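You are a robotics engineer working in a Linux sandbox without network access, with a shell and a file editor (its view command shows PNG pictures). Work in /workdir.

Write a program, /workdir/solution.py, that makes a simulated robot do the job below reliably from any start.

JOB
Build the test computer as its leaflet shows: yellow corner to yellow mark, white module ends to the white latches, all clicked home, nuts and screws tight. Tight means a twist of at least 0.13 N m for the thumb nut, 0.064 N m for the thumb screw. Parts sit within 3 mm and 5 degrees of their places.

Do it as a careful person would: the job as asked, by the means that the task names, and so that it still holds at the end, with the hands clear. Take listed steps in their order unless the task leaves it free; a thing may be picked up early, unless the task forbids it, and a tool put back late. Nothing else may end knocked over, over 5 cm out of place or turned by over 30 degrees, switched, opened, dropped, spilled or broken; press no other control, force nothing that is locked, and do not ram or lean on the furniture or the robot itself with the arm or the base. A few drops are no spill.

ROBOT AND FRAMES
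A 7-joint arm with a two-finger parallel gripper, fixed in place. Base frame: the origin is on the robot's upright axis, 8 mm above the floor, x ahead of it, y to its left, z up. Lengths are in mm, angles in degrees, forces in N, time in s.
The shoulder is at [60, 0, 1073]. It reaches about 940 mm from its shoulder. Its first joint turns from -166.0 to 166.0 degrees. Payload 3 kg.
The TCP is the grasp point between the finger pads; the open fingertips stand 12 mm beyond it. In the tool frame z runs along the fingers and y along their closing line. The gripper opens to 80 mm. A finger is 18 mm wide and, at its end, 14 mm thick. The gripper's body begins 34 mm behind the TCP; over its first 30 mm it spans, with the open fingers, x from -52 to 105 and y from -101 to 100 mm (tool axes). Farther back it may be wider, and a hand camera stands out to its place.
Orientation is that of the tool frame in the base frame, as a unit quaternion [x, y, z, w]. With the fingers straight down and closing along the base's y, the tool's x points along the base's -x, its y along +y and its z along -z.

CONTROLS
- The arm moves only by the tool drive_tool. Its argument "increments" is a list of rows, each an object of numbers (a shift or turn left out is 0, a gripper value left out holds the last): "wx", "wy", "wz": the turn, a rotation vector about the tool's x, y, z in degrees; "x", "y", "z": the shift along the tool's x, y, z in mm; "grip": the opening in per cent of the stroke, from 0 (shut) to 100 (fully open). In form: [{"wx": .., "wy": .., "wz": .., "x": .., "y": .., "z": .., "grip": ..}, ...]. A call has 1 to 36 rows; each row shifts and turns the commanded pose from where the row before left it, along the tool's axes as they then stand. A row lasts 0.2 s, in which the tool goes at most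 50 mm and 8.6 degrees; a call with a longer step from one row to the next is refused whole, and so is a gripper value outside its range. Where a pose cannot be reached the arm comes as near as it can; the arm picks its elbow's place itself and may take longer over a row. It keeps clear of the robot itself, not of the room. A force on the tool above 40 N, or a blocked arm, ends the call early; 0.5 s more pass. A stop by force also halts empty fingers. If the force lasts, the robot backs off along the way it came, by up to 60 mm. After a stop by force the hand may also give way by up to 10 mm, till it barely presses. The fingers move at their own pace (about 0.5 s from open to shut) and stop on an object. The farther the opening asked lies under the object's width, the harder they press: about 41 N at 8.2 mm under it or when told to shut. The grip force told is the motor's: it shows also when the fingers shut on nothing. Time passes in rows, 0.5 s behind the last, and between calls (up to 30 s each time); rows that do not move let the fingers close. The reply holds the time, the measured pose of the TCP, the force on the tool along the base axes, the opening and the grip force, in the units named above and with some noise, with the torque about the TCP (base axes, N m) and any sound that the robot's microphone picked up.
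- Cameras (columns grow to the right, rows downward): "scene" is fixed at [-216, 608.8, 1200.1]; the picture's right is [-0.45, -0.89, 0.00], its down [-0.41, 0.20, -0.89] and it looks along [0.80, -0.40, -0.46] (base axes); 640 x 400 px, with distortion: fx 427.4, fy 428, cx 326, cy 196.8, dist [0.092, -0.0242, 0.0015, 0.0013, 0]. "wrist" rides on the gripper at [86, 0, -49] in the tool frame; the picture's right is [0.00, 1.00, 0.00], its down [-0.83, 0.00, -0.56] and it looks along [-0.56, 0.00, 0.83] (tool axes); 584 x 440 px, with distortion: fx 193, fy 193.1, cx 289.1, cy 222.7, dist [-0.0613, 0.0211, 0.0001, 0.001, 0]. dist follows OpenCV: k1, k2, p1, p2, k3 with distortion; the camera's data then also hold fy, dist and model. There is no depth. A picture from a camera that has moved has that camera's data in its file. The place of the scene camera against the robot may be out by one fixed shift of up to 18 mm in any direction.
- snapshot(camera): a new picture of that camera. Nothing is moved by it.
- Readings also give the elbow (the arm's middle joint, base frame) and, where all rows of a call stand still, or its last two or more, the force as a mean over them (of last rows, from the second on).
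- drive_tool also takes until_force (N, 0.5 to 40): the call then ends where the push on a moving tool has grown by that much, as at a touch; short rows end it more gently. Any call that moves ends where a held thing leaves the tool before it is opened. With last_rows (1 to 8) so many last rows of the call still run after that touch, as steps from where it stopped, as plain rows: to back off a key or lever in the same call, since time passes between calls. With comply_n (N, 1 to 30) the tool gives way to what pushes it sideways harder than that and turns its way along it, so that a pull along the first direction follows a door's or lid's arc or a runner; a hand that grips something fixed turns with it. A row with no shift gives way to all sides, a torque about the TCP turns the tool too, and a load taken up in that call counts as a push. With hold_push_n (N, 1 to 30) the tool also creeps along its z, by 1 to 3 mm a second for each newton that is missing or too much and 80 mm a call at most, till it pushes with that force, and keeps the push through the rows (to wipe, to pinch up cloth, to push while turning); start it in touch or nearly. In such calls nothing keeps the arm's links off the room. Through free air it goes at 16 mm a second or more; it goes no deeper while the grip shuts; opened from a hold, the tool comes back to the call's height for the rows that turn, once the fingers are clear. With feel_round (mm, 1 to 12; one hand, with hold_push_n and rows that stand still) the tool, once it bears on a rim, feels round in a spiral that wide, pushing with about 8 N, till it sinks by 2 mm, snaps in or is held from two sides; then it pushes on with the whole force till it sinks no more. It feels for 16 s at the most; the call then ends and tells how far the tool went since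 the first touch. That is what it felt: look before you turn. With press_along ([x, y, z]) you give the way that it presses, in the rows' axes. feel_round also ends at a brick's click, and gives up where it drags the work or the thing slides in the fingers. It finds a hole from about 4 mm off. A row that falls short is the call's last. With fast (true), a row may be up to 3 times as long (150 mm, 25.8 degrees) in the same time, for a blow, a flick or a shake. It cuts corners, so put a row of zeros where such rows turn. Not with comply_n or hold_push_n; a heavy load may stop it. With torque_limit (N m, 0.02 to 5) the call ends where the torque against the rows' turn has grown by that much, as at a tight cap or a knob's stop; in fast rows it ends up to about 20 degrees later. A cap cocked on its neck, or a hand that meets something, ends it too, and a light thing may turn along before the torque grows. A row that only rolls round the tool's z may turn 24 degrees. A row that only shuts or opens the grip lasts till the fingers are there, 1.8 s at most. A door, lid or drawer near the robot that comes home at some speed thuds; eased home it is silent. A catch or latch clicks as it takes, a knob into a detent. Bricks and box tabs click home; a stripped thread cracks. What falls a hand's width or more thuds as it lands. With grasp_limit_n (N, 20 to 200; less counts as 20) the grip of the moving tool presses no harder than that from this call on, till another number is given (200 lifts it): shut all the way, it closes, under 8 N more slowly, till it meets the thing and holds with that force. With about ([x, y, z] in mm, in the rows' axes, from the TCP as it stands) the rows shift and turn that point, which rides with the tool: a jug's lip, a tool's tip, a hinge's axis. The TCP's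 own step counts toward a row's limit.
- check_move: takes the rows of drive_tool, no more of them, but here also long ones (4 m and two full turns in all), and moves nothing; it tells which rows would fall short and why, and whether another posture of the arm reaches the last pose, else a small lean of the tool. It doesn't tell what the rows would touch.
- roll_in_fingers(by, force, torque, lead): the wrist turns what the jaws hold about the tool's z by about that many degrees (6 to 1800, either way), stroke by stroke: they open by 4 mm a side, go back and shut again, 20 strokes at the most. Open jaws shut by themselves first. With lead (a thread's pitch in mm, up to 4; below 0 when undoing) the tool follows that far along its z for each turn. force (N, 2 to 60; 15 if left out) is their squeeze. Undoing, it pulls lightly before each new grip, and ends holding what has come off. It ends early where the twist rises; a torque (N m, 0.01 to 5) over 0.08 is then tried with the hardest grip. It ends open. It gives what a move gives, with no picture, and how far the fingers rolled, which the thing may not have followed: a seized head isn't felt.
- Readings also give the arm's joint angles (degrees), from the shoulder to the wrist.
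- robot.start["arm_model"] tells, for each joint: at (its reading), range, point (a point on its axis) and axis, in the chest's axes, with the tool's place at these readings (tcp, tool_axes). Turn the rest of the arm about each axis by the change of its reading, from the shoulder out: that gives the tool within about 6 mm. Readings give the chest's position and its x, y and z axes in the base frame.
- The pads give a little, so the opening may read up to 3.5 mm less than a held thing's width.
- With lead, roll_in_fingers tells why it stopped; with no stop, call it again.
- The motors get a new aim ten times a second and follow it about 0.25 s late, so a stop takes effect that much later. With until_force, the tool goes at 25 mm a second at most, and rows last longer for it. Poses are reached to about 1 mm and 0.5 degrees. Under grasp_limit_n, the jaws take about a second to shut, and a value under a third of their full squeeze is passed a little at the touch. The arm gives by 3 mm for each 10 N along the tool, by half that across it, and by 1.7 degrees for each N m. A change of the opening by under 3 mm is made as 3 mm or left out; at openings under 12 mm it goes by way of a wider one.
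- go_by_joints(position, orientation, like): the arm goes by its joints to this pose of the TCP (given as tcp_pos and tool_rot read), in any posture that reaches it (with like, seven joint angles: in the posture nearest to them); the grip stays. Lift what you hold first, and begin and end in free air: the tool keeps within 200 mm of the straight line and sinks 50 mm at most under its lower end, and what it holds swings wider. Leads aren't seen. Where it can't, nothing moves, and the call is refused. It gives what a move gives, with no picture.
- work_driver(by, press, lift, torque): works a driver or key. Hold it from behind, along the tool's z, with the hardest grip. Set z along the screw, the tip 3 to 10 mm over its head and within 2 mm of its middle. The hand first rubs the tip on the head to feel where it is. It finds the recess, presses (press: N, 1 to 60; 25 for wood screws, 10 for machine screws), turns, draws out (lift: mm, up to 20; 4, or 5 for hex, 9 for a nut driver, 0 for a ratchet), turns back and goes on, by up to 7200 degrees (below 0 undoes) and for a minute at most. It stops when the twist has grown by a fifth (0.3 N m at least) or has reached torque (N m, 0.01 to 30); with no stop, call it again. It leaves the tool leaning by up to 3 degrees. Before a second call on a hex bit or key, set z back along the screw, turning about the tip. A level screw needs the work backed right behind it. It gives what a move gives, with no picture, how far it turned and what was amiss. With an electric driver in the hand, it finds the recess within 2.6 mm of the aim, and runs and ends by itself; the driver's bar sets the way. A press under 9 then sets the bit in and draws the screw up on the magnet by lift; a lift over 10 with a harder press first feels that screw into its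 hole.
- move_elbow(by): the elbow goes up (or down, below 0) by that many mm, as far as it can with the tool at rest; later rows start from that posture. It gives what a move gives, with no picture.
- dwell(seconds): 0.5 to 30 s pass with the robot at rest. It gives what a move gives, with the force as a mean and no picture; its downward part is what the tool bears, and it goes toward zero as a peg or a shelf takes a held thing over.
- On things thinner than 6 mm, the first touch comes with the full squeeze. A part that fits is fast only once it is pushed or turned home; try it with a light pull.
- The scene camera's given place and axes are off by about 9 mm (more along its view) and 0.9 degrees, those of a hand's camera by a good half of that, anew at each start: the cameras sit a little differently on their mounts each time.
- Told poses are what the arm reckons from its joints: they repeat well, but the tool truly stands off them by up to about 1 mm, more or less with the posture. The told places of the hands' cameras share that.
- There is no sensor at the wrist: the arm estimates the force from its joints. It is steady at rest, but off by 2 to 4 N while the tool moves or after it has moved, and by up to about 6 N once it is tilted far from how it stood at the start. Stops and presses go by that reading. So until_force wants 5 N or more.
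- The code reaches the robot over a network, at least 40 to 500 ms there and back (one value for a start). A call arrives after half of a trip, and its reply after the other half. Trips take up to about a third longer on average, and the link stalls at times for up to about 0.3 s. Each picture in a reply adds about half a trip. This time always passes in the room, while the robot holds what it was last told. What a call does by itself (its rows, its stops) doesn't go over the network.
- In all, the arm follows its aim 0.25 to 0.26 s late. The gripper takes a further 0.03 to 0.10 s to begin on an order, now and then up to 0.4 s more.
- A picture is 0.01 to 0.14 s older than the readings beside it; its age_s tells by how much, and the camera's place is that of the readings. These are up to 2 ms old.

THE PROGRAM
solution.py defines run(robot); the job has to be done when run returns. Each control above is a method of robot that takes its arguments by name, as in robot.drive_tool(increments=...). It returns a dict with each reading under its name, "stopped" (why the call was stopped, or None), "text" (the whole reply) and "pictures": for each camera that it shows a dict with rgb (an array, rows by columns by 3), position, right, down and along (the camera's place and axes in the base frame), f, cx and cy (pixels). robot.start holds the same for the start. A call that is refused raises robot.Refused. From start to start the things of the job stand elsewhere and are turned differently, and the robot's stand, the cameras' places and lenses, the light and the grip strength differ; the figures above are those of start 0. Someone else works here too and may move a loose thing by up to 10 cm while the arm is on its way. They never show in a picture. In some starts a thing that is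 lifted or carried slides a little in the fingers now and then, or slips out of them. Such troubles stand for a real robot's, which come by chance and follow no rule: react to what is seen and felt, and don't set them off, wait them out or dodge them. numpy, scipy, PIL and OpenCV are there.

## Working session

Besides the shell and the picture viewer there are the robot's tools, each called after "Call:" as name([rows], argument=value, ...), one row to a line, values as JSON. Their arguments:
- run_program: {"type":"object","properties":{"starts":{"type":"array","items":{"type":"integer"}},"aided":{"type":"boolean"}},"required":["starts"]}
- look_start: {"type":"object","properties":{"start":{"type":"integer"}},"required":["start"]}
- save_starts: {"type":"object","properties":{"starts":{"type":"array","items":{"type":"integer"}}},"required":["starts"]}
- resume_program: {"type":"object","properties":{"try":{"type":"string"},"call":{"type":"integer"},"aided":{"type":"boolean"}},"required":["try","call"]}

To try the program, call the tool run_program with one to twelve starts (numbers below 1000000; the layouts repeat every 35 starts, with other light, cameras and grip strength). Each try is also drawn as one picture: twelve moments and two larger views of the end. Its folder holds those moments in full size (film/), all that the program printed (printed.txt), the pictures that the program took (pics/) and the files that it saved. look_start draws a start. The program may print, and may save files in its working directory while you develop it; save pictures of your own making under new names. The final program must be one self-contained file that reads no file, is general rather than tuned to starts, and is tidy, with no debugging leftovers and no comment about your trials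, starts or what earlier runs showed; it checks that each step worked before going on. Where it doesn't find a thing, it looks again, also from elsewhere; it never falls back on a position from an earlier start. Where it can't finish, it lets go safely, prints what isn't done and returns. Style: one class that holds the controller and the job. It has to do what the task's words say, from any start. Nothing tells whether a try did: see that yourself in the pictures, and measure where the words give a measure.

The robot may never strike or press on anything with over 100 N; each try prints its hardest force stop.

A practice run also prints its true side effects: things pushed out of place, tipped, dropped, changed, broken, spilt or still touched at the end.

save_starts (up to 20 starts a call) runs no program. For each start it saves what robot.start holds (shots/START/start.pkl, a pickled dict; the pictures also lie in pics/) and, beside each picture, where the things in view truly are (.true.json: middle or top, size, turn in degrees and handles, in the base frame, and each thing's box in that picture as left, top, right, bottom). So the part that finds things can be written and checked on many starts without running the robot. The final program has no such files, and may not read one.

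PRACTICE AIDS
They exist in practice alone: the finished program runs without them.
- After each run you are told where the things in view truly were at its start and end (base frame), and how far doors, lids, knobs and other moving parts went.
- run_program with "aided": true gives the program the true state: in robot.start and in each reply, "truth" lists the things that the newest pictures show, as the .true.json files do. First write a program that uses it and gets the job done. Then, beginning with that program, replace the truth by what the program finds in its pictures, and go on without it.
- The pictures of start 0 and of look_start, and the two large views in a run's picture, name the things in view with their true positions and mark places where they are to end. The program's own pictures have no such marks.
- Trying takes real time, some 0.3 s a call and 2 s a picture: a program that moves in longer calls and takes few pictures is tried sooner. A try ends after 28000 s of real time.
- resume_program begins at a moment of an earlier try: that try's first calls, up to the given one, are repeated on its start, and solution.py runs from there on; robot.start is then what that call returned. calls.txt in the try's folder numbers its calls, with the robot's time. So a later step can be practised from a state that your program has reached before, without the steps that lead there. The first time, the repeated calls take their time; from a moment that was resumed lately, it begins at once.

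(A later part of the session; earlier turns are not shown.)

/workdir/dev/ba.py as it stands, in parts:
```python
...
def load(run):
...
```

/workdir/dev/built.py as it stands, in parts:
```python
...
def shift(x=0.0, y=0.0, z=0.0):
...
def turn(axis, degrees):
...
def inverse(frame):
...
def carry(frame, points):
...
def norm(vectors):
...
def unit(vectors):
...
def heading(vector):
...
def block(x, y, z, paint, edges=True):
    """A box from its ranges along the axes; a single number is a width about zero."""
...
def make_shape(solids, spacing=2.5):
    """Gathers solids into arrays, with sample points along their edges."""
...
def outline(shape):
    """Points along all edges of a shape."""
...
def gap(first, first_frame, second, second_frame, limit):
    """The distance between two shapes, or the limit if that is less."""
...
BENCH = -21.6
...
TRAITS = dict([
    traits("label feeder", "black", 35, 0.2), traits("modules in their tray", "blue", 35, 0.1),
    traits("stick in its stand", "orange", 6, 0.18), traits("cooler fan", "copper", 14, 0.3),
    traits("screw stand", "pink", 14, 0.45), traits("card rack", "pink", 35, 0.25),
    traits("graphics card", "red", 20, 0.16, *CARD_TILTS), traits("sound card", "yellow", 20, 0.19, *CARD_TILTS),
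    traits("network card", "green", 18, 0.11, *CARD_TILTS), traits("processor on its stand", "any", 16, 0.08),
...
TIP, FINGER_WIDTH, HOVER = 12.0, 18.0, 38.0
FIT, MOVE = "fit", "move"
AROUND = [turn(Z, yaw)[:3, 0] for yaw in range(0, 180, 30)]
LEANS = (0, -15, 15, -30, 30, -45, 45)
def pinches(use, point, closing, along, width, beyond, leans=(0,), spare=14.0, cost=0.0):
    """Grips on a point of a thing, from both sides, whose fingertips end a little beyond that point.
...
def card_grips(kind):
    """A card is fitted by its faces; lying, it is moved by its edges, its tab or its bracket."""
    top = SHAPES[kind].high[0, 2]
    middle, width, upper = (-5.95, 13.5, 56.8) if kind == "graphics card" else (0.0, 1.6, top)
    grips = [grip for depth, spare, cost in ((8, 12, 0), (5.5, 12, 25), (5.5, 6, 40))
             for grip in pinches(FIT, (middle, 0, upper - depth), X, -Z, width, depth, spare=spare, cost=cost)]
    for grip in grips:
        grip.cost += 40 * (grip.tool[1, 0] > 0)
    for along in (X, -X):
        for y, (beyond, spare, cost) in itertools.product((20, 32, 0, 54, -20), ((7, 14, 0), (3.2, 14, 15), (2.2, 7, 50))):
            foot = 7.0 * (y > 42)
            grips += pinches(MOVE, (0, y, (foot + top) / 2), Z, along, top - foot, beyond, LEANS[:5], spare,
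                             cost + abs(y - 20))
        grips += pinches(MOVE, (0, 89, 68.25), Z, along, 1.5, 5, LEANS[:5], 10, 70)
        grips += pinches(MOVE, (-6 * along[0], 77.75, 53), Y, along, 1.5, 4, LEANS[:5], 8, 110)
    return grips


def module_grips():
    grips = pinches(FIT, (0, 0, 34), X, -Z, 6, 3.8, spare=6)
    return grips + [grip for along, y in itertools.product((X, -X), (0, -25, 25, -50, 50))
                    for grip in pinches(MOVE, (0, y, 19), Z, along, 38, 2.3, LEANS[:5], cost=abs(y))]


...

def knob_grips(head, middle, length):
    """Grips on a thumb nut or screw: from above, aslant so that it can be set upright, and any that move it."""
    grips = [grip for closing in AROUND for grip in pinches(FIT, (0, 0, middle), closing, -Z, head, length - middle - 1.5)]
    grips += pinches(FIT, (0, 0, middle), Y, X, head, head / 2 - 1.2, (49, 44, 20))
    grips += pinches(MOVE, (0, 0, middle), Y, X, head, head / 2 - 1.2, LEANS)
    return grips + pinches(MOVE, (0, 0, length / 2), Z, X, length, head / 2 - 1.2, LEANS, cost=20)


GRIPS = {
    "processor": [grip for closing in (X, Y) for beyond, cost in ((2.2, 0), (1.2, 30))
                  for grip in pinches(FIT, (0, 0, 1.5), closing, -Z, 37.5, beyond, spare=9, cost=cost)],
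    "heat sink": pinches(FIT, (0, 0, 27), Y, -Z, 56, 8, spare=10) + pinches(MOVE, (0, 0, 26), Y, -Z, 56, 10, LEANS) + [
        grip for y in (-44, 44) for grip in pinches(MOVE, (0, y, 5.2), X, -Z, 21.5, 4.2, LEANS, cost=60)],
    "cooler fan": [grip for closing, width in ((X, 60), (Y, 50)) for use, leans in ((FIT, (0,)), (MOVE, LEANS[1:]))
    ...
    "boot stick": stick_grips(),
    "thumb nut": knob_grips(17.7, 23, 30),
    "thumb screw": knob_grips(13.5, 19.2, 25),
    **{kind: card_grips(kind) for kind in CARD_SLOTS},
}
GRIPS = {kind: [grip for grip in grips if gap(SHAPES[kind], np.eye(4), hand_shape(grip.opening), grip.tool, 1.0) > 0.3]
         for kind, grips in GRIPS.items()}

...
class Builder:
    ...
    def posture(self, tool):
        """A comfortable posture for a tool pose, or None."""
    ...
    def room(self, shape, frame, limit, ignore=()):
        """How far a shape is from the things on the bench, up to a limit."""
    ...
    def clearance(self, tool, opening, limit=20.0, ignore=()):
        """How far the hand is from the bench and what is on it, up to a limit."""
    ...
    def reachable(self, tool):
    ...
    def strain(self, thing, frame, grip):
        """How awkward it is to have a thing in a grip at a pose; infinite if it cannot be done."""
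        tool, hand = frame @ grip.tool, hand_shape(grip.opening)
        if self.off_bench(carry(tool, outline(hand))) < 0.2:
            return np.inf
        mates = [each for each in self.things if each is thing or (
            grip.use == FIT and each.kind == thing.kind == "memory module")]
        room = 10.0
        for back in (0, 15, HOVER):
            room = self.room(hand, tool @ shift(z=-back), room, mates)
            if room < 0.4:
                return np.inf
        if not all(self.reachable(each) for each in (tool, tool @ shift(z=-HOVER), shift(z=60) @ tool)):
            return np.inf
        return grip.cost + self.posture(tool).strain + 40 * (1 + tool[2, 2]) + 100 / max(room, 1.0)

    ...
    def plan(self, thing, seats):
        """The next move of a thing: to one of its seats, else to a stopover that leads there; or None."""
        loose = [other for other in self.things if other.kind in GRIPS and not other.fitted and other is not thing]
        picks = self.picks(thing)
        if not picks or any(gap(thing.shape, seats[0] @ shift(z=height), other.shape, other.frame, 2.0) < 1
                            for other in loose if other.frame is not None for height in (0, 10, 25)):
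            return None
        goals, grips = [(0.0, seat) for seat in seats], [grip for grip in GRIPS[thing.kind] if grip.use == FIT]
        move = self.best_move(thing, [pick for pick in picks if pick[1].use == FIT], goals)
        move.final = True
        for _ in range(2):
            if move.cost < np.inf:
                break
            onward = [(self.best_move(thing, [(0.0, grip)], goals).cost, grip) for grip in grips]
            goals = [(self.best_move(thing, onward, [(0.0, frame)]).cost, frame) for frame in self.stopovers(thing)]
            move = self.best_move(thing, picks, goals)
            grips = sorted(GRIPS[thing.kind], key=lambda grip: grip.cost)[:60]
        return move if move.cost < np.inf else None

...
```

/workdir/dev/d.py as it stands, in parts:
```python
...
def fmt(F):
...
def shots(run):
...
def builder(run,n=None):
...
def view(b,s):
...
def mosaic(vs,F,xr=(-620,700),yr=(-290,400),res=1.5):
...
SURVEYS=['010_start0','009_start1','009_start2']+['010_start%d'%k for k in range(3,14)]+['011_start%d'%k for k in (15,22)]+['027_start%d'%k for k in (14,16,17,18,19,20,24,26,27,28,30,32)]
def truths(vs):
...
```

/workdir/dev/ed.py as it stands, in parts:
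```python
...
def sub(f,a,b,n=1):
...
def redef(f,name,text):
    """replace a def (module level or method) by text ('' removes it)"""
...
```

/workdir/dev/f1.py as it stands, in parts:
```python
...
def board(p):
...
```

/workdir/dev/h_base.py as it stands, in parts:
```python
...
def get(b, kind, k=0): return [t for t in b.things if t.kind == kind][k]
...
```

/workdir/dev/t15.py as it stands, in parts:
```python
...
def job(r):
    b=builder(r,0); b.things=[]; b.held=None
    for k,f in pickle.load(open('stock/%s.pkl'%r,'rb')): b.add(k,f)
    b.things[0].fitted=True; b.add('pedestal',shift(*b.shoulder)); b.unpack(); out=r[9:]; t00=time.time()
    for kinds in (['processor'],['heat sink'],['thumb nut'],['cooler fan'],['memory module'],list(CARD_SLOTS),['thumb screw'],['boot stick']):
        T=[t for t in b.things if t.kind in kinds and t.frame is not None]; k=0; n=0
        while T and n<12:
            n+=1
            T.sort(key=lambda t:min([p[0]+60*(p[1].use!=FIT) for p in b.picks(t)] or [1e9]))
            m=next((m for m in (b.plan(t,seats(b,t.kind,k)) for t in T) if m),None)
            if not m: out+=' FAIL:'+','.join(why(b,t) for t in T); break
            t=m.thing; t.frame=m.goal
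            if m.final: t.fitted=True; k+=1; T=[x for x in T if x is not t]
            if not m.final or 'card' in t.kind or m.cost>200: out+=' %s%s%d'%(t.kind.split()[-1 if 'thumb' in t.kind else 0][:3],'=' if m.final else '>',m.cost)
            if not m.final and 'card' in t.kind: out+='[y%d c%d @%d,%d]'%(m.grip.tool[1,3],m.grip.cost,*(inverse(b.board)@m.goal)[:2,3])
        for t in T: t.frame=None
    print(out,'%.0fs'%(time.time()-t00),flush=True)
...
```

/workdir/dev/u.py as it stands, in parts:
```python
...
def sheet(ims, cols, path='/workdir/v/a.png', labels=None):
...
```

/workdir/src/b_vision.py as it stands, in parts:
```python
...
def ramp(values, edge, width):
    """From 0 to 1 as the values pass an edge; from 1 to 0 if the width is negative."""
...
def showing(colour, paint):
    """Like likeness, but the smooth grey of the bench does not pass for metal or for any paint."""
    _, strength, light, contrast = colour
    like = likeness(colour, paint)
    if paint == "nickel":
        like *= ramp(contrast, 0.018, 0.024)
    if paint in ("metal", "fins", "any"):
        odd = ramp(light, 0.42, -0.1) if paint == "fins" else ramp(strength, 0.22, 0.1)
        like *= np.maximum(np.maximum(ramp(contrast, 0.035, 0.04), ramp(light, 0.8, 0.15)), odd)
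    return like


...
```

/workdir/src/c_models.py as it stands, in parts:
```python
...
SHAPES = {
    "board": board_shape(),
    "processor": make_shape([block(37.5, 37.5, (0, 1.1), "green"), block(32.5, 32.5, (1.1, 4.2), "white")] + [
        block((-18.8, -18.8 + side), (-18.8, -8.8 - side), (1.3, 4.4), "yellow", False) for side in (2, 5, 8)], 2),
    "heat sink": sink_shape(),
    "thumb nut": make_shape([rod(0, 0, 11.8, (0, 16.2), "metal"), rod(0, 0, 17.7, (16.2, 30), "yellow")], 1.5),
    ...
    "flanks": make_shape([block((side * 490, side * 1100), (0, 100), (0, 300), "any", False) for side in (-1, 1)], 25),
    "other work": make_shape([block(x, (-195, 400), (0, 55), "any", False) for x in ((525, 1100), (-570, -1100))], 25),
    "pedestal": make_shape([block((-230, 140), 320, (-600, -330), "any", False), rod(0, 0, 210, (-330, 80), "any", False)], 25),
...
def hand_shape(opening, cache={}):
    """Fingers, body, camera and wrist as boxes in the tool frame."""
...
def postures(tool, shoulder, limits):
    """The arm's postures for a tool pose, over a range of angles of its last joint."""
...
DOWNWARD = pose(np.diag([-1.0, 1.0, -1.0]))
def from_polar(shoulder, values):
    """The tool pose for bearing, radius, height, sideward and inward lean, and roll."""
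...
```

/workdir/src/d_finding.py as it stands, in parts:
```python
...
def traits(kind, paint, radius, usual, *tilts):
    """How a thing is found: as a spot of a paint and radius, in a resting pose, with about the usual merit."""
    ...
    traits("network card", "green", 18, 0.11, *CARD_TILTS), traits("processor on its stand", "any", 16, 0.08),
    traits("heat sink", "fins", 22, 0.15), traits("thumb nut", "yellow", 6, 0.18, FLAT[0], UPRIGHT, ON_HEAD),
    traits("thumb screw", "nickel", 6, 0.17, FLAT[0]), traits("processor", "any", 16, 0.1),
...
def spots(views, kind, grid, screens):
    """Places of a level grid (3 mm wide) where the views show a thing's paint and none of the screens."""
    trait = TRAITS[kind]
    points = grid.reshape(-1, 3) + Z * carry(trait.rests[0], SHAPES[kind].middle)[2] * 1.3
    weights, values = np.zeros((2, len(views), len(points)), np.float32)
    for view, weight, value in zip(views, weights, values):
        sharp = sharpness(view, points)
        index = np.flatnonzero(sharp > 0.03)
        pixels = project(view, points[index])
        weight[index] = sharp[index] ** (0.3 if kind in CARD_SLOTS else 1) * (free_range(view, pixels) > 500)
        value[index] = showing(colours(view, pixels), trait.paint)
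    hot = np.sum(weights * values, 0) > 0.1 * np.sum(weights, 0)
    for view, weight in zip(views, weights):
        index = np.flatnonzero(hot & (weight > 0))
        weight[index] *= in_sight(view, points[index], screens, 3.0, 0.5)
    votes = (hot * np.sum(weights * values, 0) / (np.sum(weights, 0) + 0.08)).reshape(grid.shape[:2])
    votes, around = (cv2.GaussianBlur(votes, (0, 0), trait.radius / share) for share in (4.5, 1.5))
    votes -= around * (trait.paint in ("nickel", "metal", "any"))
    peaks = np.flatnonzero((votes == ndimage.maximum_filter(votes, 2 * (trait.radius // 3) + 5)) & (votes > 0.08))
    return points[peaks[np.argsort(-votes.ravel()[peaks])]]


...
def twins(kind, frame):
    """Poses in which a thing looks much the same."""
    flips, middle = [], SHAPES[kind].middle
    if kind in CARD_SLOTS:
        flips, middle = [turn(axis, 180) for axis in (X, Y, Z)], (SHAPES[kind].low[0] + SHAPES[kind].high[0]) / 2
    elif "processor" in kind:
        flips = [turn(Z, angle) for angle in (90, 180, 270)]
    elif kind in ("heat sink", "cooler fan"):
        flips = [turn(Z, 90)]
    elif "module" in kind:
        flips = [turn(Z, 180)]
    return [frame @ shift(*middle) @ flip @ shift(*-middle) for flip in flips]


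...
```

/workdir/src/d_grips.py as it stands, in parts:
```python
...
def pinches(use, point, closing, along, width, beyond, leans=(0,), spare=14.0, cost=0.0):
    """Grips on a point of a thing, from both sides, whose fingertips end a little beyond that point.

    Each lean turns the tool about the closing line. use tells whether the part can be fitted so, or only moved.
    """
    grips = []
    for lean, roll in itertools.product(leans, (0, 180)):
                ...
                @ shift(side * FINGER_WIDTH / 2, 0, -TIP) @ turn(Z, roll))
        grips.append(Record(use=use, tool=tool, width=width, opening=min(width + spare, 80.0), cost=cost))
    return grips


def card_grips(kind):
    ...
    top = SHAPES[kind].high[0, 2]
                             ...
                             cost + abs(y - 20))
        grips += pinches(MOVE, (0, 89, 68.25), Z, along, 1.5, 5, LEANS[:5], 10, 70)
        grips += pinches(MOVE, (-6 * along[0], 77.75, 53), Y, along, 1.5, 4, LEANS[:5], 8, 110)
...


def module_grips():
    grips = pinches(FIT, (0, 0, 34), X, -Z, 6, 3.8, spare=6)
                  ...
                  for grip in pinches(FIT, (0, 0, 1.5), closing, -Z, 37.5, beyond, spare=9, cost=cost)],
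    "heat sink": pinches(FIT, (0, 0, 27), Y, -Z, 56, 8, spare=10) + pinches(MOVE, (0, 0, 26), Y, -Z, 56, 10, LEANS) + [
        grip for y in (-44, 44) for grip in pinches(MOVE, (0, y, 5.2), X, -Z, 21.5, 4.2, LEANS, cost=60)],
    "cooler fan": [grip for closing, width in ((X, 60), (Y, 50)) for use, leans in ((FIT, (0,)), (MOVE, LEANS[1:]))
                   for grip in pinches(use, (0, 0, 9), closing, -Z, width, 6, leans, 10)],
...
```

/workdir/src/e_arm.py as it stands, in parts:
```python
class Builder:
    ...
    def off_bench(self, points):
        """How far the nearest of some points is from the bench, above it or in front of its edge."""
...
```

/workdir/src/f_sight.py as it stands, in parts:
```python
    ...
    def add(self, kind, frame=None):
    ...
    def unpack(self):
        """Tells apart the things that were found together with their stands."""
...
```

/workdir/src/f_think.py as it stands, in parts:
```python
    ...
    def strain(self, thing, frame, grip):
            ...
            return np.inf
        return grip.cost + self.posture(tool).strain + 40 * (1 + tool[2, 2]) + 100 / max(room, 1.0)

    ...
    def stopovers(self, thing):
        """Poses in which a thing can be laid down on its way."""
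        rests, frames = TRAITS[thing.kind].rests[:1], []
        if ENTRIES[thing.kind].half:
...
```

```bash
cd /workdir/dev && sed -i "s/^for r in \[.*\]:/for r in ['010_start0','010_start3','010_start7','010_start11','027_start17','011_start22','027_start14','010_start9']:/" t13.py && export OMP_NUM_THREADS=1 OPENBLAS_NUM_THREADS=1; python3 t13.py
```

```text
010_start0 [398.2  33.4 -21.7] ypr [-124.1   -0.    -0. ] merit 1.88 share [0.51] spot 0 [ 12. 249. 519. 803. 158. 613. 464. 188.] ident 0.9 [ 1.7 -5.5 -1.3] ypr [ 1.4  0.  -0. ] [0.61]
010_start3 [405.6 109.2 -21.6] ypr [17.8  0.   0. ] merit 1.65 share [0.54] spot 2 [785. 115.  37. 521. 572. 240. 142. 499.] ident 0.57 [-12.9   8.8  -0.6] ypr [-73.6  -0.    0. ] [0.64]
010_start7 [408.  130.2 -21.5] ypr [-155.6    0.    -0. ] merit 1.19 share [0.55] spot 2 [110. 526.  35. 154. 826. 531. 511. 286.] ident 0.42 [13.6 -9.3  0.1] ypr [59. -0.  0.] [0.54]
010_start11 [399.1 195.2 -21.6] ypr [-67.5  -0.   -0. ] merit 1.73 share [0.6] spot 0 [ 28. 214. 515. 131. 739. 801. 535. 295.] ident 0.58 [ -6.2 -11.4  -0.3] ypr [ 1.8 -0.   0. ] [0.64]
027_start17 [383.2  80.9 -21.8] ypr [-0.4  0.   0. ] merit 1.98 share [0.73] spot 1 [156.  36. 145. 771. 497. 331. 238. 584.] ident 0.39 [-8.9 -0.1  0.1] ypr [-118.7    0.    -0. ] [0.69]
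011_start22 [391.8  94.3 -21.5] ypr [115.6   0.   -0. ] merit 1.47 share [0.35] spot 0 [ 29. 777. 225. 146. 508. 129. 480. 403.] ident 1.47 [ 0.1 -0.  -0.2] ypr [ 0.  0. -0.] [0.35]
027_start14 [324.7 223.2 -21.7] ypr [-175.7   -0.    -0. ] merit 1.91 share [0.57] spot 2 [419. 278.  23. 342. 232. 208. 807. 496.] ident 1.92 [ 0.  0. -0.] ypr [ 0.  0. -0.] [0.57]
010_start9 [398.8 188.5 -21.7] ypr [-32.9   0.   -0. ] merit 1.36 share [0.5] spot 2 [832. 822.  31. 514. 254. 202. 618. 531.] ident 1.37 [ 0.  -0.1  0.2] ypr [0. 0. 0.] [0.5]
```

View /workdir/v/a.png

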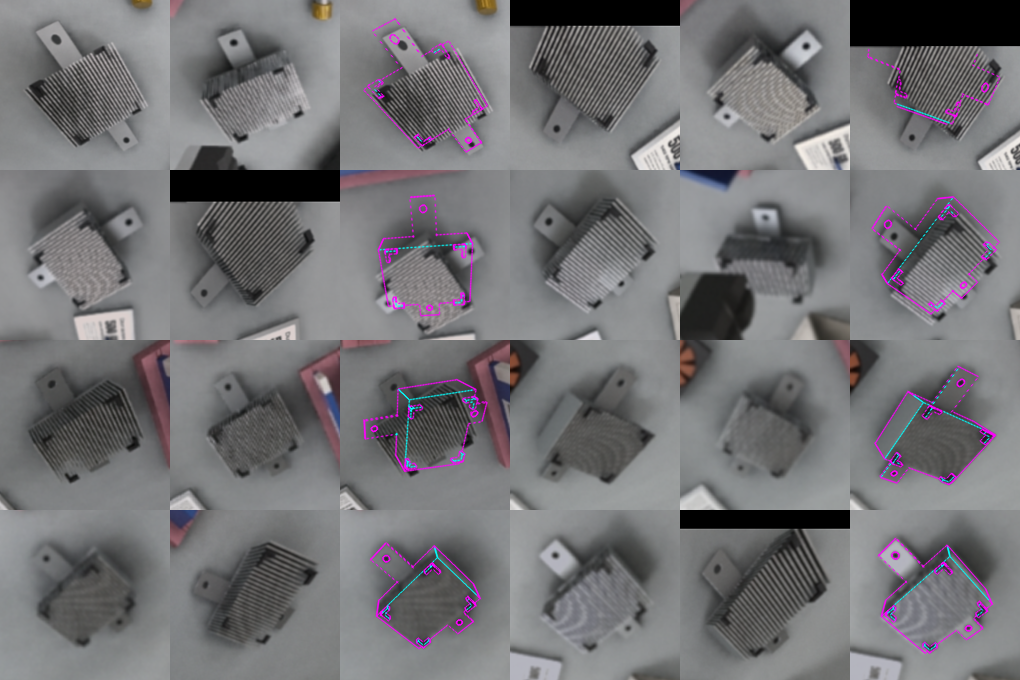

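```bash
cd /workdir/dev && python3 - <<'E'
from ed import *
sub('b_vision.py','odd = ramp(light, 0.42, -0.1) if','odd = 0.55 * ramp(light, 0.42, -0.1) if')
sub('d_finding.py','traits("heat sink", "fins", 22, 0.15)','traits("heat sink", "fins", 22, 0.13)')
sub('d_finding.py','flips = [turn(Z, 90)]','flips = [turn(Z, 90)] + [shift(*5 * way) for way in (X, -X, Y, -Y)]')
sub('d_finding.py','("nickel", "metal", "any"))','("nickel", "any"))')
E
python3 build.py; sed -i "s/^for r in \[.*\]:/for r in ['010_start0','010_start3','010_start7','010_start11','027_start17','011_start22','027_start14','010_start9','011_start15','027_start16','027_start26','027_start32','010_start8']:/" t13.py && export OMP_NUM_THREADS=1 OPENBLAS_NUM_THREADS=1; python3 t13.py | sed 's/ypr[^m]*merit/m/'
```

```text
1694 lines
010_start0 [398.2  33.4 -21.7] m 2.09 share [0.47] spot 0 [  9. 158. 188. 463. 528. 495. 129. 241.] ident 2.09 [-0.   0.  -0.1] ypr [ 0.  0. -0.] [0.47]
010_start3 [405.6 109.2 -21.6] m 1.71 share [0.45] spot 1 [115.  22. 498. 536. 248. 527. 312. 224.] ident 1.73 [-0.1 -0.   0.3] ypr [-0. -0. -0.] [0.45]
010_start7 [408.  130.2 -21.5] m 1.18 share [0.36] spot 1 [110.  19. 509. 266. 622. 532. 397. 704.] ident 1.19 [-0.  0. -0.] ypr [180.  -0.  -0.] [0.36]
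010_start11 [399.1 195.2 -21.6] m 1.76 share [0.45] spot 0 [ 18. 131. 535. 329. 485. 524. 224. 243.] ident 1.77 [-0.   0.1 -0.2] ypr [-180.    0.   -0.] [0.45]
027_start17 [383.2  80.9 -21.8] m 1.85 share [0.47] spot 0 [ 29. 145. 331. 587. 473. 238. 465. 156.] ident 1.91 [-0.  -0.   0.1] ypr [-0.  0.  0.] [0.47]
011_start22 [391.8  94.3 -21.5] m 1.03 share [0.01] spot 2 [129. 263.  31. 479. 488. 222. 375. 244.] ident 1.04 [ 0. -0. -0.] ypr [ 0.  0. -0.] [0.01]
027_start14 [324.7 223.2 -21.7] m 1.29 share [0.19] spot 2 [208. 494.  24. 274. 407. 236. 452. 487.] ident 1.28 [0.1 0.1 0.2] ypr [180.   0.   0.] [0.19]
010_start9 [398.8 188.5 -21.7] m 1.22 share [0.27] spot 0 [ 24. 891. 529. 128. 323. 511. 248. 829.] ident 1.23 [ 0.  -0.   0.1] ypr [-180.    0.    0.] [0.27]
011_start15 [398.4 246.7 -21.7] m 1.21 share [0.35] spot 1 [150.  25. 565. 279. 532. 381. 262. 511.] ident 1.22 [-0.   0.   0.1] ypr [ 0. -0. -0.] [0.35]
027_start16 [376.9  97.9 -21.7] m 1.6 share [0.39] spot 1 [146.  30. 467. 327. 207. 559. 502. 255.] ident 1.6 [-0.  0. -0.] ypr [-180.    0.    0.] [0.38]
027_start26 [383.8 163.2 -21.6] m 1.53 share [0.27] spot 1 [137.  34. 506. 309. 189. 289. 509. 458.] ident 1.67 [-0.1  0.   0.1] ypr [-0. -0.  0.] [0.27]
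027_start32 [399.2 169.1 -21.9] m 1.92 share [0.31] spot 1 [125.  33. 236. 469. 354. 522.  77. 308.] ident 1.93 [-0.   0.  -0.1] ypr [-180.   -0.   -0.] [0.31]
010_start8 [408.5 133.9 -21.6] m 1.26 share [0.39] spot 3 [110. 254.  35.  27. 511. 229. 269. 530.] ident 1.27 [-0.  -0.   0.1] ypr [-0. -0. -0.] [0.39]
```

```bash
cd /workdir/dev && cat > t14.py <<'E'
from d import *
ims=[];lab=[]
for r in SURVEYS:
    b=builder(r,0); L=dict(pickle.load(open('stock/%s.pkl'%r,'rb')))['leaflet']; print(r[9:],fmt(inverse(b.board)@L).replace('  ',' '),end='; ')
    if r.split('start')[1] not in sys.argv[1:]: continue
    vs=[view(b,s) for s in shots(r)[:21]]
    im=mosaic(vs,b.board@shift(z=BENCH),(-300,750),(-240,420),2.3); lab.append(r)
    P=carry(inverse(b.board)@L,[(-210,0,0),(210,0,0)]); cv2.line(im,*[(int((p[0]+300)/2.3),int((420-p[1])/2.3)) for p in P],(255,0,255))
    cv2.line(im,(int(825/2.3),0),(int(825/2.3),300),(0,255,255)); ims.append(im)
sheet(ims,3,labels=lab)
E
python3 t14.py 11 0 2 4 27 30 14 17 9
```

```text
0 [ 83.3 249.8 -21.4] ypr [ -2.2  0. -26.8]; 1 [ 26.2 261.1 -21.5] ypr [ 0.2 -0. -26.8]; 2 [ -0.6 259.8 -21.3] ypr [ 0.  -0. -26.8]; 3 [ 29.3 278.6 -21.3] ypr [ -0.1  0. -26.8]; 4 [ 23.2 264.8 -21.3] ypr [ 2.2  0. -26.8]; 5 [ 26.2 235.7 -21.4] ypr [ -3.5  0. -26.8]; 6 [ -3.5 233.8 -21.8] ypr [ -4.  0. -26.8]; 7 [ 34.5 247.1 -21.5] ypr [ -1.5 -0. -26.8]; 8 [-28.1 210.2 -21.5] ypr [ 8.6 -0. -26.8]; 9 [ 13.4 254.6 -21.4] ypr [ -1.5 -0. -26.8]; 10 [ -3.1 246.7 -21.4] ypr [ -6.3  0. -26.8]; 11 [ 56.7 250.5 -21.4] ypr [ -6.7 -0. -26.8]; 12 [ 65.3 215.4 -21.6] ypr [ -0.7  0. -26.8]; 13 [ 29.6 265.2 -21.4] ypr [ 2.7  0. -26.8]; 15 [ 24.7 249.9 -21.6] ypr [ -4.5 -0. -26.8]; 22 [ 66.3 258.1 -21.5] ypr [ -4.1  0. -26.8]; 14 [-24.9 268. -21.3] ypr [ -1.5 -0. -26.8]; 16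 [-23.3 261.4 -21.3] ypr [ -3.2  0. -26.8]; 17 [-49.4 237.5 -20.1] ypr [ 2.9  0. -26.8]; 18 [ 11.3 243.9 -21.6] ypr [ -3.9 -0. -26.8]; 19 [-45.3 203.5 -21.9] ypr [ 1.7  0. -26.8]; 20 [ 9. 237.9 -21.5] ypr [ 6.3  0. -26.8]; 24 [ 38.4 232.3 -21.6] ypr [ 4.4 -0. -26.8]; 26 [ 48.2 200.2 -21.7] ypr [ -0.5 -0. -26.8]; 27 [ 51.8 270.3 -21.4] ypr [ -1.1 -0. -26.8]; 28 [ 52.7 204.3 -21.6] ypr [ -0.2  0. -26.8]; 30 [ 26.4 271. -21.5] ypr [ 0.9 -0. -26.8]; 32 [ 71.5 263.8 -21.5] ypr [ -0.3 -0. -26.8]; 
```

View /workdir/v/a.png

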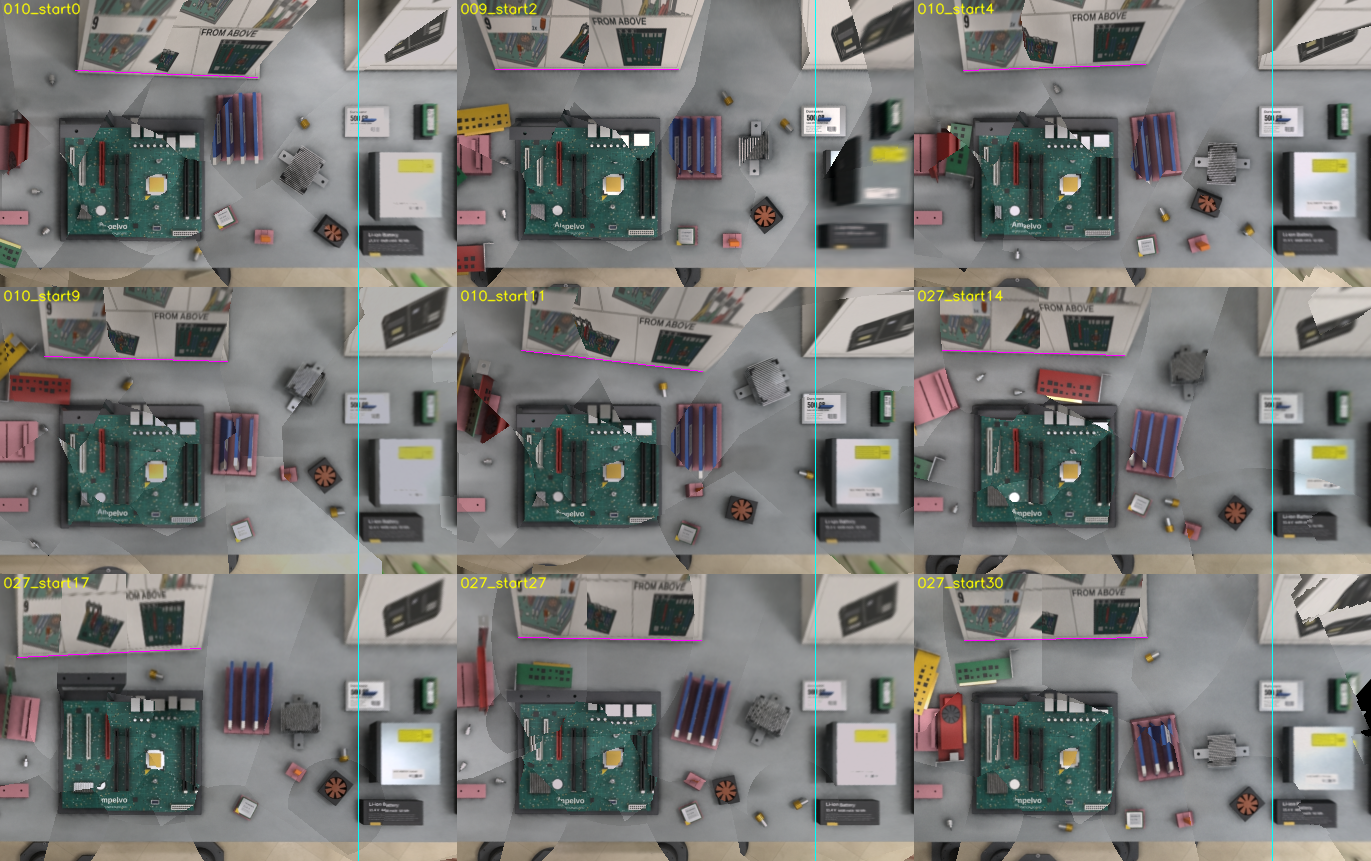

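```bash
cd /workdir/dev && cat > /tmp/a.py <<'E'
import sys; sys.path[:0]=['/workdir/dev']
from d import *
for r in ['009_start2','027_start24']:
    b=builder(r,0); T=truths([view(b,s) for s in shots(r)[:21]])
    for t in T:
        p=carry(inverse(b.board),t['centre'])
        if abs(p[0])>440 and abs(p[0])<1000 and abs(p[1])<420: print(t['name'],p.round(),t['size'],np.round(np.array(t['foot_top_z'])-b.bench))
    print()
E
python3 /tmp/a.py
```

```text
thumb nut [458. 127. -13.] [18.0, 18.0, 30.0] [-0. 18.]
label [-471.   30.   53.] [90.0, 75.0, 0.0] [75. 76.]
label feeder [-470.   76.   15.] [120.0, 118.0, 75.0] [-0. 75.]

cooler fan [447. -35. -14.] [60.0, 50.0, 16.0] [-1. 15.]
modular optical drive [608.   4.   9.] [130.0, 23.0, 146.0] [18. 41.]
```

```bash
cd /workdir/dev && python3 - <<'E'
from ed import *
sub('c_models.py','''make_shape([block(x, (-195, 400), (0, 55), "any", False) for x in ((525, 1100), (-570, -1100))], 25),''','''make_shape([block(x, y, (0, top), "any", False) for x, y, top in (
        ((492, 540), (92, 175), 20), ((525, 540), (-170, -95), 32), ((540, 1100), (-195, 400), 45),
        ((-570, -1100), (-195, 400), 55))], 25),''')
redef('d_grips.py','knob_grips','''
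def knob_grips(kind, head, middle):
    """Grips on a thumb nut or screw: from above, aslant so that it can be set upright, and any that move it."""
    length, beyond = SHAPES[kind].size[2], head / 2 - 1.2
    grips = [grip for closing in AROUND for grip in pinches(FIT, (0, 0, middle), closing, -Z, head, length - middle - 1.5)]
    grips += pinches(FIT, (0, 0, middle), Y, X, head, beyond, (49, 44))
    for angle, (spare, cost) in itertools.product((0, -20, 20, -35, 35, -55, 55, -72, 72, 90), ((14, 0), (6, 60))):
        closing, centre = turn(X, angle)[:3, 1], Z * (middle if abs(angle) < 45 else length / 2)
        points = outline(SHAPES[kind]) - centre
        span = points[np.abs(points @ np.cross(closing, X)) < FINGER_WIDTH / 2] @ closing
        grips += pinches(MOVE, centre + closing * (span.max() + span.min()) / 2, closing, X, np.ptp(span), beyond,
                         LEANS + (-58, 58), spare, cost + {0: 0, 90: 20}.get(angle, 70))
    return grips
''')
sub('d_grips.py','knob_grips(17.7, 23, 30)','knob_grips("thumb nut", 17.7, 23)')
sub('d_grips.py','knob_grips(13.5, 19.2, 25)','knob_grips("thumb screw", 13.5, 19.2)')
sub('d_grips.py','X, -Z, width, depth, spare=spare, cost=cost)]','X, -Z, width, depth, (0, -15, 15), spare, cost)]')
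sub('d_grips.py','grip.cost += 40 * (grip.tool[1, 0] > 0)','grip.cost += 40 * (grip.tool[1, 0] > 0) + 200 * abs(grip.tool[1, 2])')
sub('d_grips.py','''    grips = pinches(FIT, (0, 0, 34), X, -Z, 6, 3.8, spare=6)
''','''    grips = [grip for lean in LEANS[:5]
             for grip in pinches(FIT, (0, 0, 34), X, -Z, 6, 3.8 + abs(lean) / 6, (lean,), 6, 3 * abs(lean))]
''')
sub('f_think.py','outline(hand))) < 0.2:','outline(hand))) < -0.8:')
redef('f_think.py','picks','''
    def picks(self, thing, frame):
        """The grips in which a thing can be taken from a pose, with their costs; the plainest grips first."""
        priced = ((self.strain(thing, frame, grip), grip) for grip in GRIPS[thing.kind])
        return (each for each in priced if each[0] < np.inf)
''')
sub('d_grips.py','''GRIPS = {kind: [grip for grip in grips if gap(SHAPES[kind], np.eye(4), hand_shape(grip.opening), grip.tool, 1.0) > 0.3]
''','''GRIPS = {kind: [grip for grip in sorted(grips, key=lambda grip: grip.cost)
                if gap(SHAPES[kind], np.eye(4), hand_shape(grip.opening), grip.tool, 1.0) > 0.3]
''')
sub('f_think.py','picks = self.picks(thing)','picks = list(self.picks(thing, thing.frame))')
sub('f_think.py','grips = sorted(GRIPS[thing.kind], key=lambda grip: grip.cost)[:60]','grips = GRIPS[thing.kind][:60]')
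s=open('/workdir/src/f_think.py').read()
s+='''
    def pushing_pose(self, thing, way, length):
        """The best tool pose from which a fingertip can push a thing along the bench, or None."""
        points = carry(thing.frame, outline(thing.shape))
        middle = np.r_[points.mean(0)[:2], max(points[:, 2].min(), self.bench)]
        behind = middle + way * min((points - middle)[np.abs((points - middle) @ np.cross(Z, way)) < 12] @ way)
        best = Record(cost=np.inf)
        for (opening, tilt), lean, yaw in itertools.product(
                ((4, 0), (80, -14), (80, 14), (80, -30), (80, 30)), (0, -25, 25, -45, 45), range(0, 360, 15)):
            cost = abs(tilt) + abs(lean) + 30 * abs(np.sin(np.radians(2 * yaw)))
            if cost + 20 >= best.cost:
                continue
            hand, tool = hand_shape(opening), turn(Z, heading(way) + yaw) @ DOWNWARD @ turn(Y, lean) @ turn(X, tilt)
            corners = carry(tool, outline(hand))
            tips = corners[corners[:, 2] < corners[:, 2].min() + 8]
            tool[:3, 3] = behind - np.r_[tips.mean(0)[:2], tips[:, 2].min() - 0.3]
            tool[:3, 3] -= way * (max((tips - tips.mean(0)) @ way) + 6)
            tools = [shift(*way * length * share) @ tool for share in (0, 1, 0.5)]
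            tools += [shift(z=height) @ each for each in tools[:2] for height in (20, HOVER)]
            if all(self.clearance(each, opening, 4.0, [thing]) > 0 and self.room(hand, each, 4.0, [thing]) > 3
                   and self.reachable(each) for each in tools) and all(
                       gap(hand, shift(z=height) @ tool, thing.shape, thing.frame, 2.0) > 1 for height in (0, 10, 20)):
                best = min(best, Record(cost=cost + self.posture(tool).strain, thing=thing, tool=tool, opening=opening,
                                        push=way * length), key=lambda each: each.cost)
        return best if best.cost < np.inf else None

    def plan_shove(self, thing):
        """A push that brings a thing toward a place where it can be gripped well, or None."""
        ways = [turn(Z, yaw)[:3, :3] @ self.edge[:3, 0] for yaw in range(0, 360, 15)]
        ways.sort(key=lambda way: way @ (thing.frame[:3, 3] - self.shoulder))
        needed = self.room(thing.shape, thing.frame, 4.0, [thing]) - 1.5
        for distance in range(15, 226, 15):
            for way in list(ways):
                frame = shift(*way * distance) @ thing.frame
                if (self.room(thing.shape, frame, 4.0, [thing]) < needed
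                        or carry(inverse(self.edge) @ frame, thing.shape.middle)[1] < 25):
                    ways = [each for each in ways if each is not way]
                elif distance % 45 == 0 and len(list(itertools.islice(self.picks(thing, frame), 4))) == 4:
                    shove = self.pushing_pose(thing, way, min(distance + 6, 70))
                    if shove:
                        return shove
                    ways = [each for each in ways if each is not way]
        return None
'''
open('/workdir/src/f_think.py','w').write(s)
sub('dev/t15.py',"b.picks(t)]","b.picks(t,t.frame)]")
sub('dev/t15.py',"            if not m: out+=","""            s=not m and next((s for s in map(b.plan_shove,T) if s),None)
            if s: s.thing.frame=shift(*s.push*(1-6/norm(s.push)))@s.thing.frame; out+=' SHOVE(%s %s op%d c%d)'%(s.thing.kind,np.round(s.push@b.board[:3,:2]),s.opening,s.cost); continue
            if not m: out+=""")
E
python3 build.py; export OMP_NUM_THREADS=1 OPENBLAS_NUM_THREADS=1; time python3 -c "
from built import *
print({k:len(v) for k,v in GRIPS.items()})";  timeout 570 python3 t15.py 0 1 2 4 8 9 10 11 13 14 15 17 19 24 27 30
```

```text
1747 lines
{'processor': 8, 'heat sink': 32, 'cooler fan': 28, 'memory module': 102, 'boot stick': 76, 'thumb nut': 376, 'thumb screw': 376, 'sound card': 327, 'network card': 331, 'graphics card': 318}
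1 nut>156 nut>144 sou=20 net=24 gra>345[y89 c70 @-371,-159] gra=141 scr=206 scr>126 scr>245 53s
0 hea>82 nut>179 FAIL:thumb nut[396 139 -14] r890 {'posture': 156, 'leaflet': 6, 'other wor': 14, 'memory mo': 22, 'flanks': 4} gra=30 sou=22 net>250[y19 c15 @-432,-162] net=179 scr>108 scr>144 70s
2 nut>152 nut>230 gra>132[y20 c0 @-401,-159] gra=112 net>340[y91 c70 @-372,-162] net=164 sou>276[y89 c70 @370,-157] sou=115 scr>115 scr>146 54s
4 nut>143 nut>94 gra=30 sou=22 net>435[y77 c110 @-381,-158] net=188 scr>123 scr>135 scr>299 47s
8 hea>82 nut>143 nut>228 sou=22 gra=33 net=120 scr>119 scr>114 scr>148 48s
9 hea>199 nut>130 nut>235 gra>140[y21 c0 @-431,-159] gra=115 sou>162[y20 c15 @310,-157] sou=111 net>260[y54 c34 @-432,-162] net=166 scr>109 scr>108 62s
10 nut>144 FAIL:thumb nut[329 253  -6] r830 {} gra=33 net=119 sou>160[y33 c12 @-370,-157] sou=110 scr>108 scr>110 scr>107 49s
11 FAIL:heat sink[386 197  -2] r877 {'posture': 18, 'leaflet': 5, 'flanks': 3} nut>127 nut>108 sou=21 net=32 gra=106 scr>108 scr>108 41s
13 nut>145 nut>129 gra=32 net=120 sou>432[y77 c110 @-370,-157] sou=129 scr>124 scr>161 scr>245 56s
14 hea>81 nut>188 nut>89 sou=21 net>169[y20 c15 @-402,-162] net=117 gra>375[y77 c110 @-341,-159] gra=133 scr>158 scr>265 SHOVE(thumb screw [51. -0.] op4 c98) scr>163 62s
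15 hea>204 SHOVE(thumb nut [-25. -44.] op4 c1) SHOVE(thumb nut [-25. -44.] op4 c16) SHOVE(thumb nut [-25. -44.] op4 c0) SHOVE(thumb nut [-25. -44.] op4 c0) SHOVE(thumb nut [-25. -44.] op4 c0) SHOVE(thumb nut [-44. -25.] op4 c2) SHOVE(thumb nut [-44. -25.] op4 c2) SHOVE(thumb nut [-51.   0.] op4 c0) SHOVE(thumb nut [-51.   0.] op4 c0) SHOVE(thumb nut [-51.   0.] op4 c0) SHOVE(thumb nut [-51.   0.] op4 c0) SHOVE(thumb nut [-51.   0.] op4 c0) sou=22 gra=32 net=120 scr>121 scr>114 scr>150 121s
17 nut>126 nut>237 sou=26 net=27 gra>422[y77 c110 @-341,-159] gra=150 scr>117 scr>105 scr>136 56s
19 nut>76 gra=30 net>223[y33 c12 @-312,-162] net=167 sou>171[y33 c12 @-280,-157] sou=120 scr>122 scr>189 scr>263 55s
24 hea>81 nut>79 sou=20 net=24 gra>374[y77 c110 @-341,-159] gra=133 scr>113 scr>113 scr>113 53s
27 nut>152 nut>143 gra=46 sou=128 FAIL:network card[-110  182  -16] r767 {'board': 77, 'sound car': 1} scr>73 scr>108 50s
30 SHOVE(thumb nut [-51.  -0.] op4 c15) SHOVE(thumb nut [51.  0.] op4 c0) SHOVE(thumb nut [-51.  -0.] op4 c15) SHOVE(thumb nut [51.  0.] op4 c0) SHOVE(thumb nut [-51.  -0.] op4 c15) SHOVE(thumb nut [51.  0.] op4 c0) SHOVE(thumb nut [-51.  -0.] op4 c15) SHOVE(thumb nut [51.  0.] op4 c0) SHOVE(thumb nut [-51.  -0.] op4 c15) SHOVE(thumb nut [51.  0.] op4 c0) SHOVE(thumb nut [-51.  -0.] op4 c15) SHOVE(thumb nut [51.  0.] op4 c0) sou>161[y33 c12 @-430,-157] sou=112 gra>380[y77 c110 @371,-159] gra=119 FAIL:network card[-132  204  -17] r698 {'board': 70, 'leaflet': 4} scr>115 scr>90 scr>254 105s
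real	0m1.445s
user	0m1.369s
sys	0m0.076s
```

```bash
cd /workdir/dev && python3 - <<'E'
from ed import *
sub('d_grips.py','''        grips += pinches(MOVE, (0, 89, 68.25)''','''        grips += pinches(MOVE, (0, -36, top / 2), Z, along, top, 1.7, LEANS, 8, 160)
        grips += pinches(MOVE, (0, 89, 68.25)''')
sub('d_grips.py','LEANS + (-58, 58), spare','(0, -14, 14, -26, 26, -37, 37, -48, 48, -58, 58), spare')
sub('d_grips.py','grips.append(Record(use=use, tool=tool, width=width,','grips.append(Record(use=use, tool=tool, hold=tool, width=width,')
sub('d_grips.py','''    "heat sink": pinches(FIT, (0, 0, 27), Y, -Z, 56, 8, spare=10) + pinches(MOVE, (0, 0, 26), Y, -Z, 56, 10, LEANS) + [
        grip for y in (-44, 44) for grip in pinches(MOVE, (0, y, 5.2), X, -Z, 21.5, 4.2, LEANS, cost=60)],
''','''    "heat sink": sink_grips(),
''')
sub('d_grips.py','''def module_grips():''','''def sink_grips():
    """Far out, the heat sink is taken with the hand askew; it squares up between the fingers as it is lifted."""
    grips = pinches(FIT, (0, 0, 27), Y, -Z, 56, 8, spare=10)
    for x, skew in itertools.product((0, -18, 18), (0, -8, 8, -15, 15)):
        for grip in pinches(MOVE, (x, 0, 26), Y, -Z, 56, 10, LEANS, 16, abs(x) + 8 * abs(skew)):
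            grip.tool = grip.tool @ turn(X, skew)
            grips.append(grip)
    return grips + [grip for y in (-44, 44) for grip in pinches(MOVE, (0, y, 5.2), X, -Z, 21.5, 4.2, LEANS, cost=150)]


def module_grips():''')
sub('f_think.py','picks = list(self.picks(thing, thing.frame))','picks = list(itertools.islice(self.picks(thing, thing.frame), 30))')
sub('f_think.py','rests, frames = TRAITS[thing.kind].rests[:1], []','rests, frames = TRAITS[thing.kind].rests[:2 if thing.kind == "thumb nut" else 1], []')
sub('f_think.py','(0, -25, 25, -45, 45)','(0, -15, 15, -35, 35, -50, 50)')
sub('dev/t15.py',"for p in b.picks(t,t.frame)]","for p in itertools.islice(b.picks(t,t.frame),3)]")
E
python3 build.py; export OMP_NUM_THREADS=1 OPENBLAS_NUM_THREADS=1; timeout 570 python3 t15.py 0 5 9 11 15 20 27 30
```

```text
1757 lines
5 hea>218 nut>95 gra=30 sou>189[y19 c15 @-340,-157] sou=111 net>339[y91 c70 @132,-162] net=162 scr>113 scr>104 scr>146 29s
0 hea>82 nut>309 FAIL:thumb nut[396 139 -14] r890 {'posture': 192, 'memory mo': 30, 'leaflet': 8, 'other wor': 8, 'flanks': 4} gra=30 sou=22 net>250[y19 c15 @-432,-162] net=179 scr>108 scr>140 58s
9 hea>207 nut>81 nut>235 gra>140[y21 c0 @-431,-159] gra=115 sou>162[y20 c15 @310,-157] sou=111 net>260[y54 c34 @-432,-162] net=166 scr>109 scr>108 42s
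11 FAIL:heat sink[386 197  -2] r877 {'posture': 114, 'leaflet': 20, 'memory mo': 19, 'flanks': 3} nut>187 nut>242 sou=21 net=32 gra=106 scr>108 scr>108 31s
15 hea>238 nut>109 nut>104 sou=22 gra=32 net=120 scr>121 scr>114 scr>138 19s
27 nut>122 nut>83 gra=46 sou=128 FAIL:network card[-110  182  -16] r767 {'board': 77, 'sound car': 1} scr>73 scr>108 21s
20 hea>361 nut>108 nut>135 sou=22 net>271[y54 c49 @-402,-162] net=122 gra>384[y77 c110 @-371,-159] gra>158[y20 c0 @-431,-159] gra=137 scr>106 31s
30 nut>244 nut>126 sou>161[y33 c12 @-430,-157] sou=112 gra>380[y77 c110 @371,-159] gra=119 FAIL:network card[-132  204  -17] r698 {'board': 70, 'leaflet': 4} scr>115 scr>90 scr>254 36s
```

```bash
cd /workdir/dev && cat > /tmp/a.py <<'E'
import sys; sys.path[:0]=['/workdir/dev']
from d import *
def load(r):
    b=builder(r,0); b.things=[]; b.held=None
    for k,f in pickle.load(open('stock/%s.pkl'%r,'rb')): b.add(k,f)
    b.things[0].fitted=True; b.add('pedestal',shift(*b.shoulder)); b.unpack(); return b
b=load('010_start11'); print(b.limits.T,b.shoulder[2]-b.bench)
for lean in (0,-15,-26,-37,-48,-58,-70):
    o=[]
    for roll in (0,90,-90,-170):
        R=[r for r in range(700,1000,4) if b.posture(from_polar(b.shoulder,(0,r,b.bench+12,0,lean,roll)))]
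        R2=[r for r in range(700,1000,4) if len(postures(from_polar(b.shoulder,(0,r,b.bench+12,0,lean,roll)),b.shoulder,b.limits).slack)]
        o.append((max(R or [0]),max(R2 or [0])))
    p=b.posture(from_polar(b.shoulder,(0,o[0][0],b.bench+12,0,lean,0)))
    print(lean,o,p.joints,p.strain)
for r in ('027_start27','027_start30'):
    b=load(r); t=[t for t in b.things if t.kind=='network card'][0]; F=shift(z=21.6)@inverse(b.board)@t.frame
    print(fmt(F),carry(F,[(0,-48,7),(0,-48,53),(0,-36,0),(0,77,7),(0,77,53)]))
    print([ (round(b.off_bench(carry(t.frame@g.tool,outline(hand_shape(g.opening)))),1)) for g in GRIPS[t.kind] if g.cost==160])
E
python3 /tmp/a.py
```

```text
[[-164.  -99. -164.    6. -164.  -33. -209.]
 [ 164.   99.  164.  174.  164.  179.  119.]] 340.727644861071
0 [(796, 796), (796, 796), (796, 796), (796, 796)] [-0.   81.87  0.   32.72  0.   65.41  0.  ] 0.0
-15 [(840, 840), (840, 840), (840, 840), (840, 840)] [-0.   83.18  0.   34.77  0.   47.04  0.  ] 0.0
-26 [(864, 864), (864, 864), (864, 864), (864, 864)] [-0.   85.41  0.   35.16  0.   33.43  0.  ] 0.0
-37 [(880, 880), (880, 880), (880, 880), (880, 880)] [-0.   89.83  0.   32.37  0.   20.8   0.  ] 16.96374628448575
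-48 [(884, 884), (884, 884), (884, 884), (884, 884)] [ 0.   92.82  0.   32.97  0.    6.21  0.  ] 34.92459173647717
-58 [(876, 876), (876, 876), (876, 876), (876, 876)] [ 0.   94.2   0.   36.57  0.   -8.76  0.  ] 43.18968263053142
-70 [(852, 852), (852, 852), (852, 852), (852, 852)] [  0.    96.11   0.    40.95   0.   -27.07   0.  ] 54.67561687747789
[-82.9 214.8   3.2] ypr [  3.9 -86.   82.5] [[ -35.57  204.77   -0.05]
 [ -38.44  158.86    0.37]
 [ -47.09  212.51    0.71]
 [-160.03  212.62    8.52]
 [-162.9   166.71    8.93]]
[np.float64(-274.0), np.float64(-274.0), np.float64(-274.8), np.float64(-274.8), np.float64(-277.4), np.float64(-277.4), np.float64(-256.4), np.float64(-268.6), np.float64(-268.6), np.float64(-220.3), np.float64(-241.4), np.float64(-241.4), np.float64(-1.8), np.float64(-1.8), np.float64(-1.4), np.float64(-1.4), np.float64(-1.0), np.float64(-1.0), np.float64(-17.0), np.float64(-1.3), np.float64(-1.1), np.float64(-43.9), np.float64(-1.2), np.float64(-1.2)]
[-153.6  167.     3.6] ypr [176.7 -86.5  99. ] [[-201.93  169.15    0.63]
 [-206.51  214.92    0.19]
 [-189.32  163.39    1.41]
 [ -77.78  181.66    8.12]
 [ -82.37  227.42    7.68]]
[np.float64(-273.4), np.float64(-273.4), np.float64(-274.8), np.float64(-274.8), np.float64(-277.1), np.float64(-277.1), np.float64(-257.1), np.float64(-267.7), np.float64(-267.7), np.float64(-221.5), np.float64(-239.9), np.float64(-239.9), np.float64(-1.4), np.float64(-1.4), np.float64(-1.1), np.float64(-1.1), np.float64(-0.7), np.float64(-0.7), np.float64(-15.7), np.float64(-0.9), np.float64(-0.8), np.float64(-42.6), np.float64(-0.9), np.float64(-0.9)]
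```

```bash
cd /workdir/dev && python3 - <<'E'
from ed import *
sub('d_grips.py','(0, 89, 68.25), Z, along, 1.5, 5, LEANS[:5], 10, 70)','(0, 90, 68.25), Z, along, 1.5, 5, LEANS, 10, 70)')
sub('d_grips.py','''    for x, skew in itertools.product((0, -18, 18), (0, -8, 8, -15, 15)):
        for grip in pinches(MOVE, (x, 0, 26), Y, -Z, 56, 10, LEANS, 16, abs(x) + 8 * abs(skew)):''','''    for (x, z), skew in itertools.product(((0, 26), (-15, 28), (15, 28), (-29, 30), (29, 30)), (0, -7, 7, -13, 13)):
        for grip in pinches(MOVE, (x, 0, z), Y, -Z, 56, 36 - z, LEANS, 16, 3 * abs(x) + 8 * abs(skew)):''')
sub('d_grips.py','''    return grips


GRIPS''','''    for grip in [grip for grip in grips if grip.use == MOVE and 0.6 < grip.tool[0, 2] < 0.85 and grip.opening > grip.width + 10]:
        short = shift(*-5.5 * unit(grip.tool[:3, 2] * (0, 1, 1))) @ grip.tool
        grips.append(Record(**{**vars(grip), "tool": short, "hold": short, "cost": grip.cost + 150}))
    return grips


GRIPS''')
sub('f_think.py','''        if self.off_bench(carry(tool, outline(hand))) < -0.8:
''','''        scrape = max(0.0, 0.3 - self.off_bench(carry(tool, outline(hand))))
        if scrape > 2:
''')
sub('f_think.py','+ 100 / max(room, 1.0)','+ 100 / max(room, 1.0) + 40 * scrape')
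E
python3 build.py; export OMP_NUM_THREADS=1 OPENBLAS_NUM_THREADS=1; timeout 570 python3 t15.py 0 11 27 30
```

```text
1761 lines
11 hea>475 nut>207 nut>244 sou=21 net=32 gra=106 scr>108 scr>108 20s
27 nut>122 nut>83 gra=46 sou=128 FAIL:network card[-110  182  -16] r767 {'board': 75, 'sound car': 1} scr>73 scr>108 23s
0 hea>82 nut>309 FAIL:thumb nut[396 139 -14] r890 {'posture': 211, 'memory mo': 40, 'leaflet': 13, 'other wor': 12, 'flanks': 6} gra=30 sou=22 net>250[y19 c15 @-432,-162] net=179 scr>108 scr>140 72s
30 nut>272 nut>126 sou>163[y20 c15 @-430,-157] sou=112 gra>380[y77 c110 @371,-159] gra=119 net>579[y-33 c160 @-432,-162] net=162 scr>115 scr>125 scr>254 31s
```

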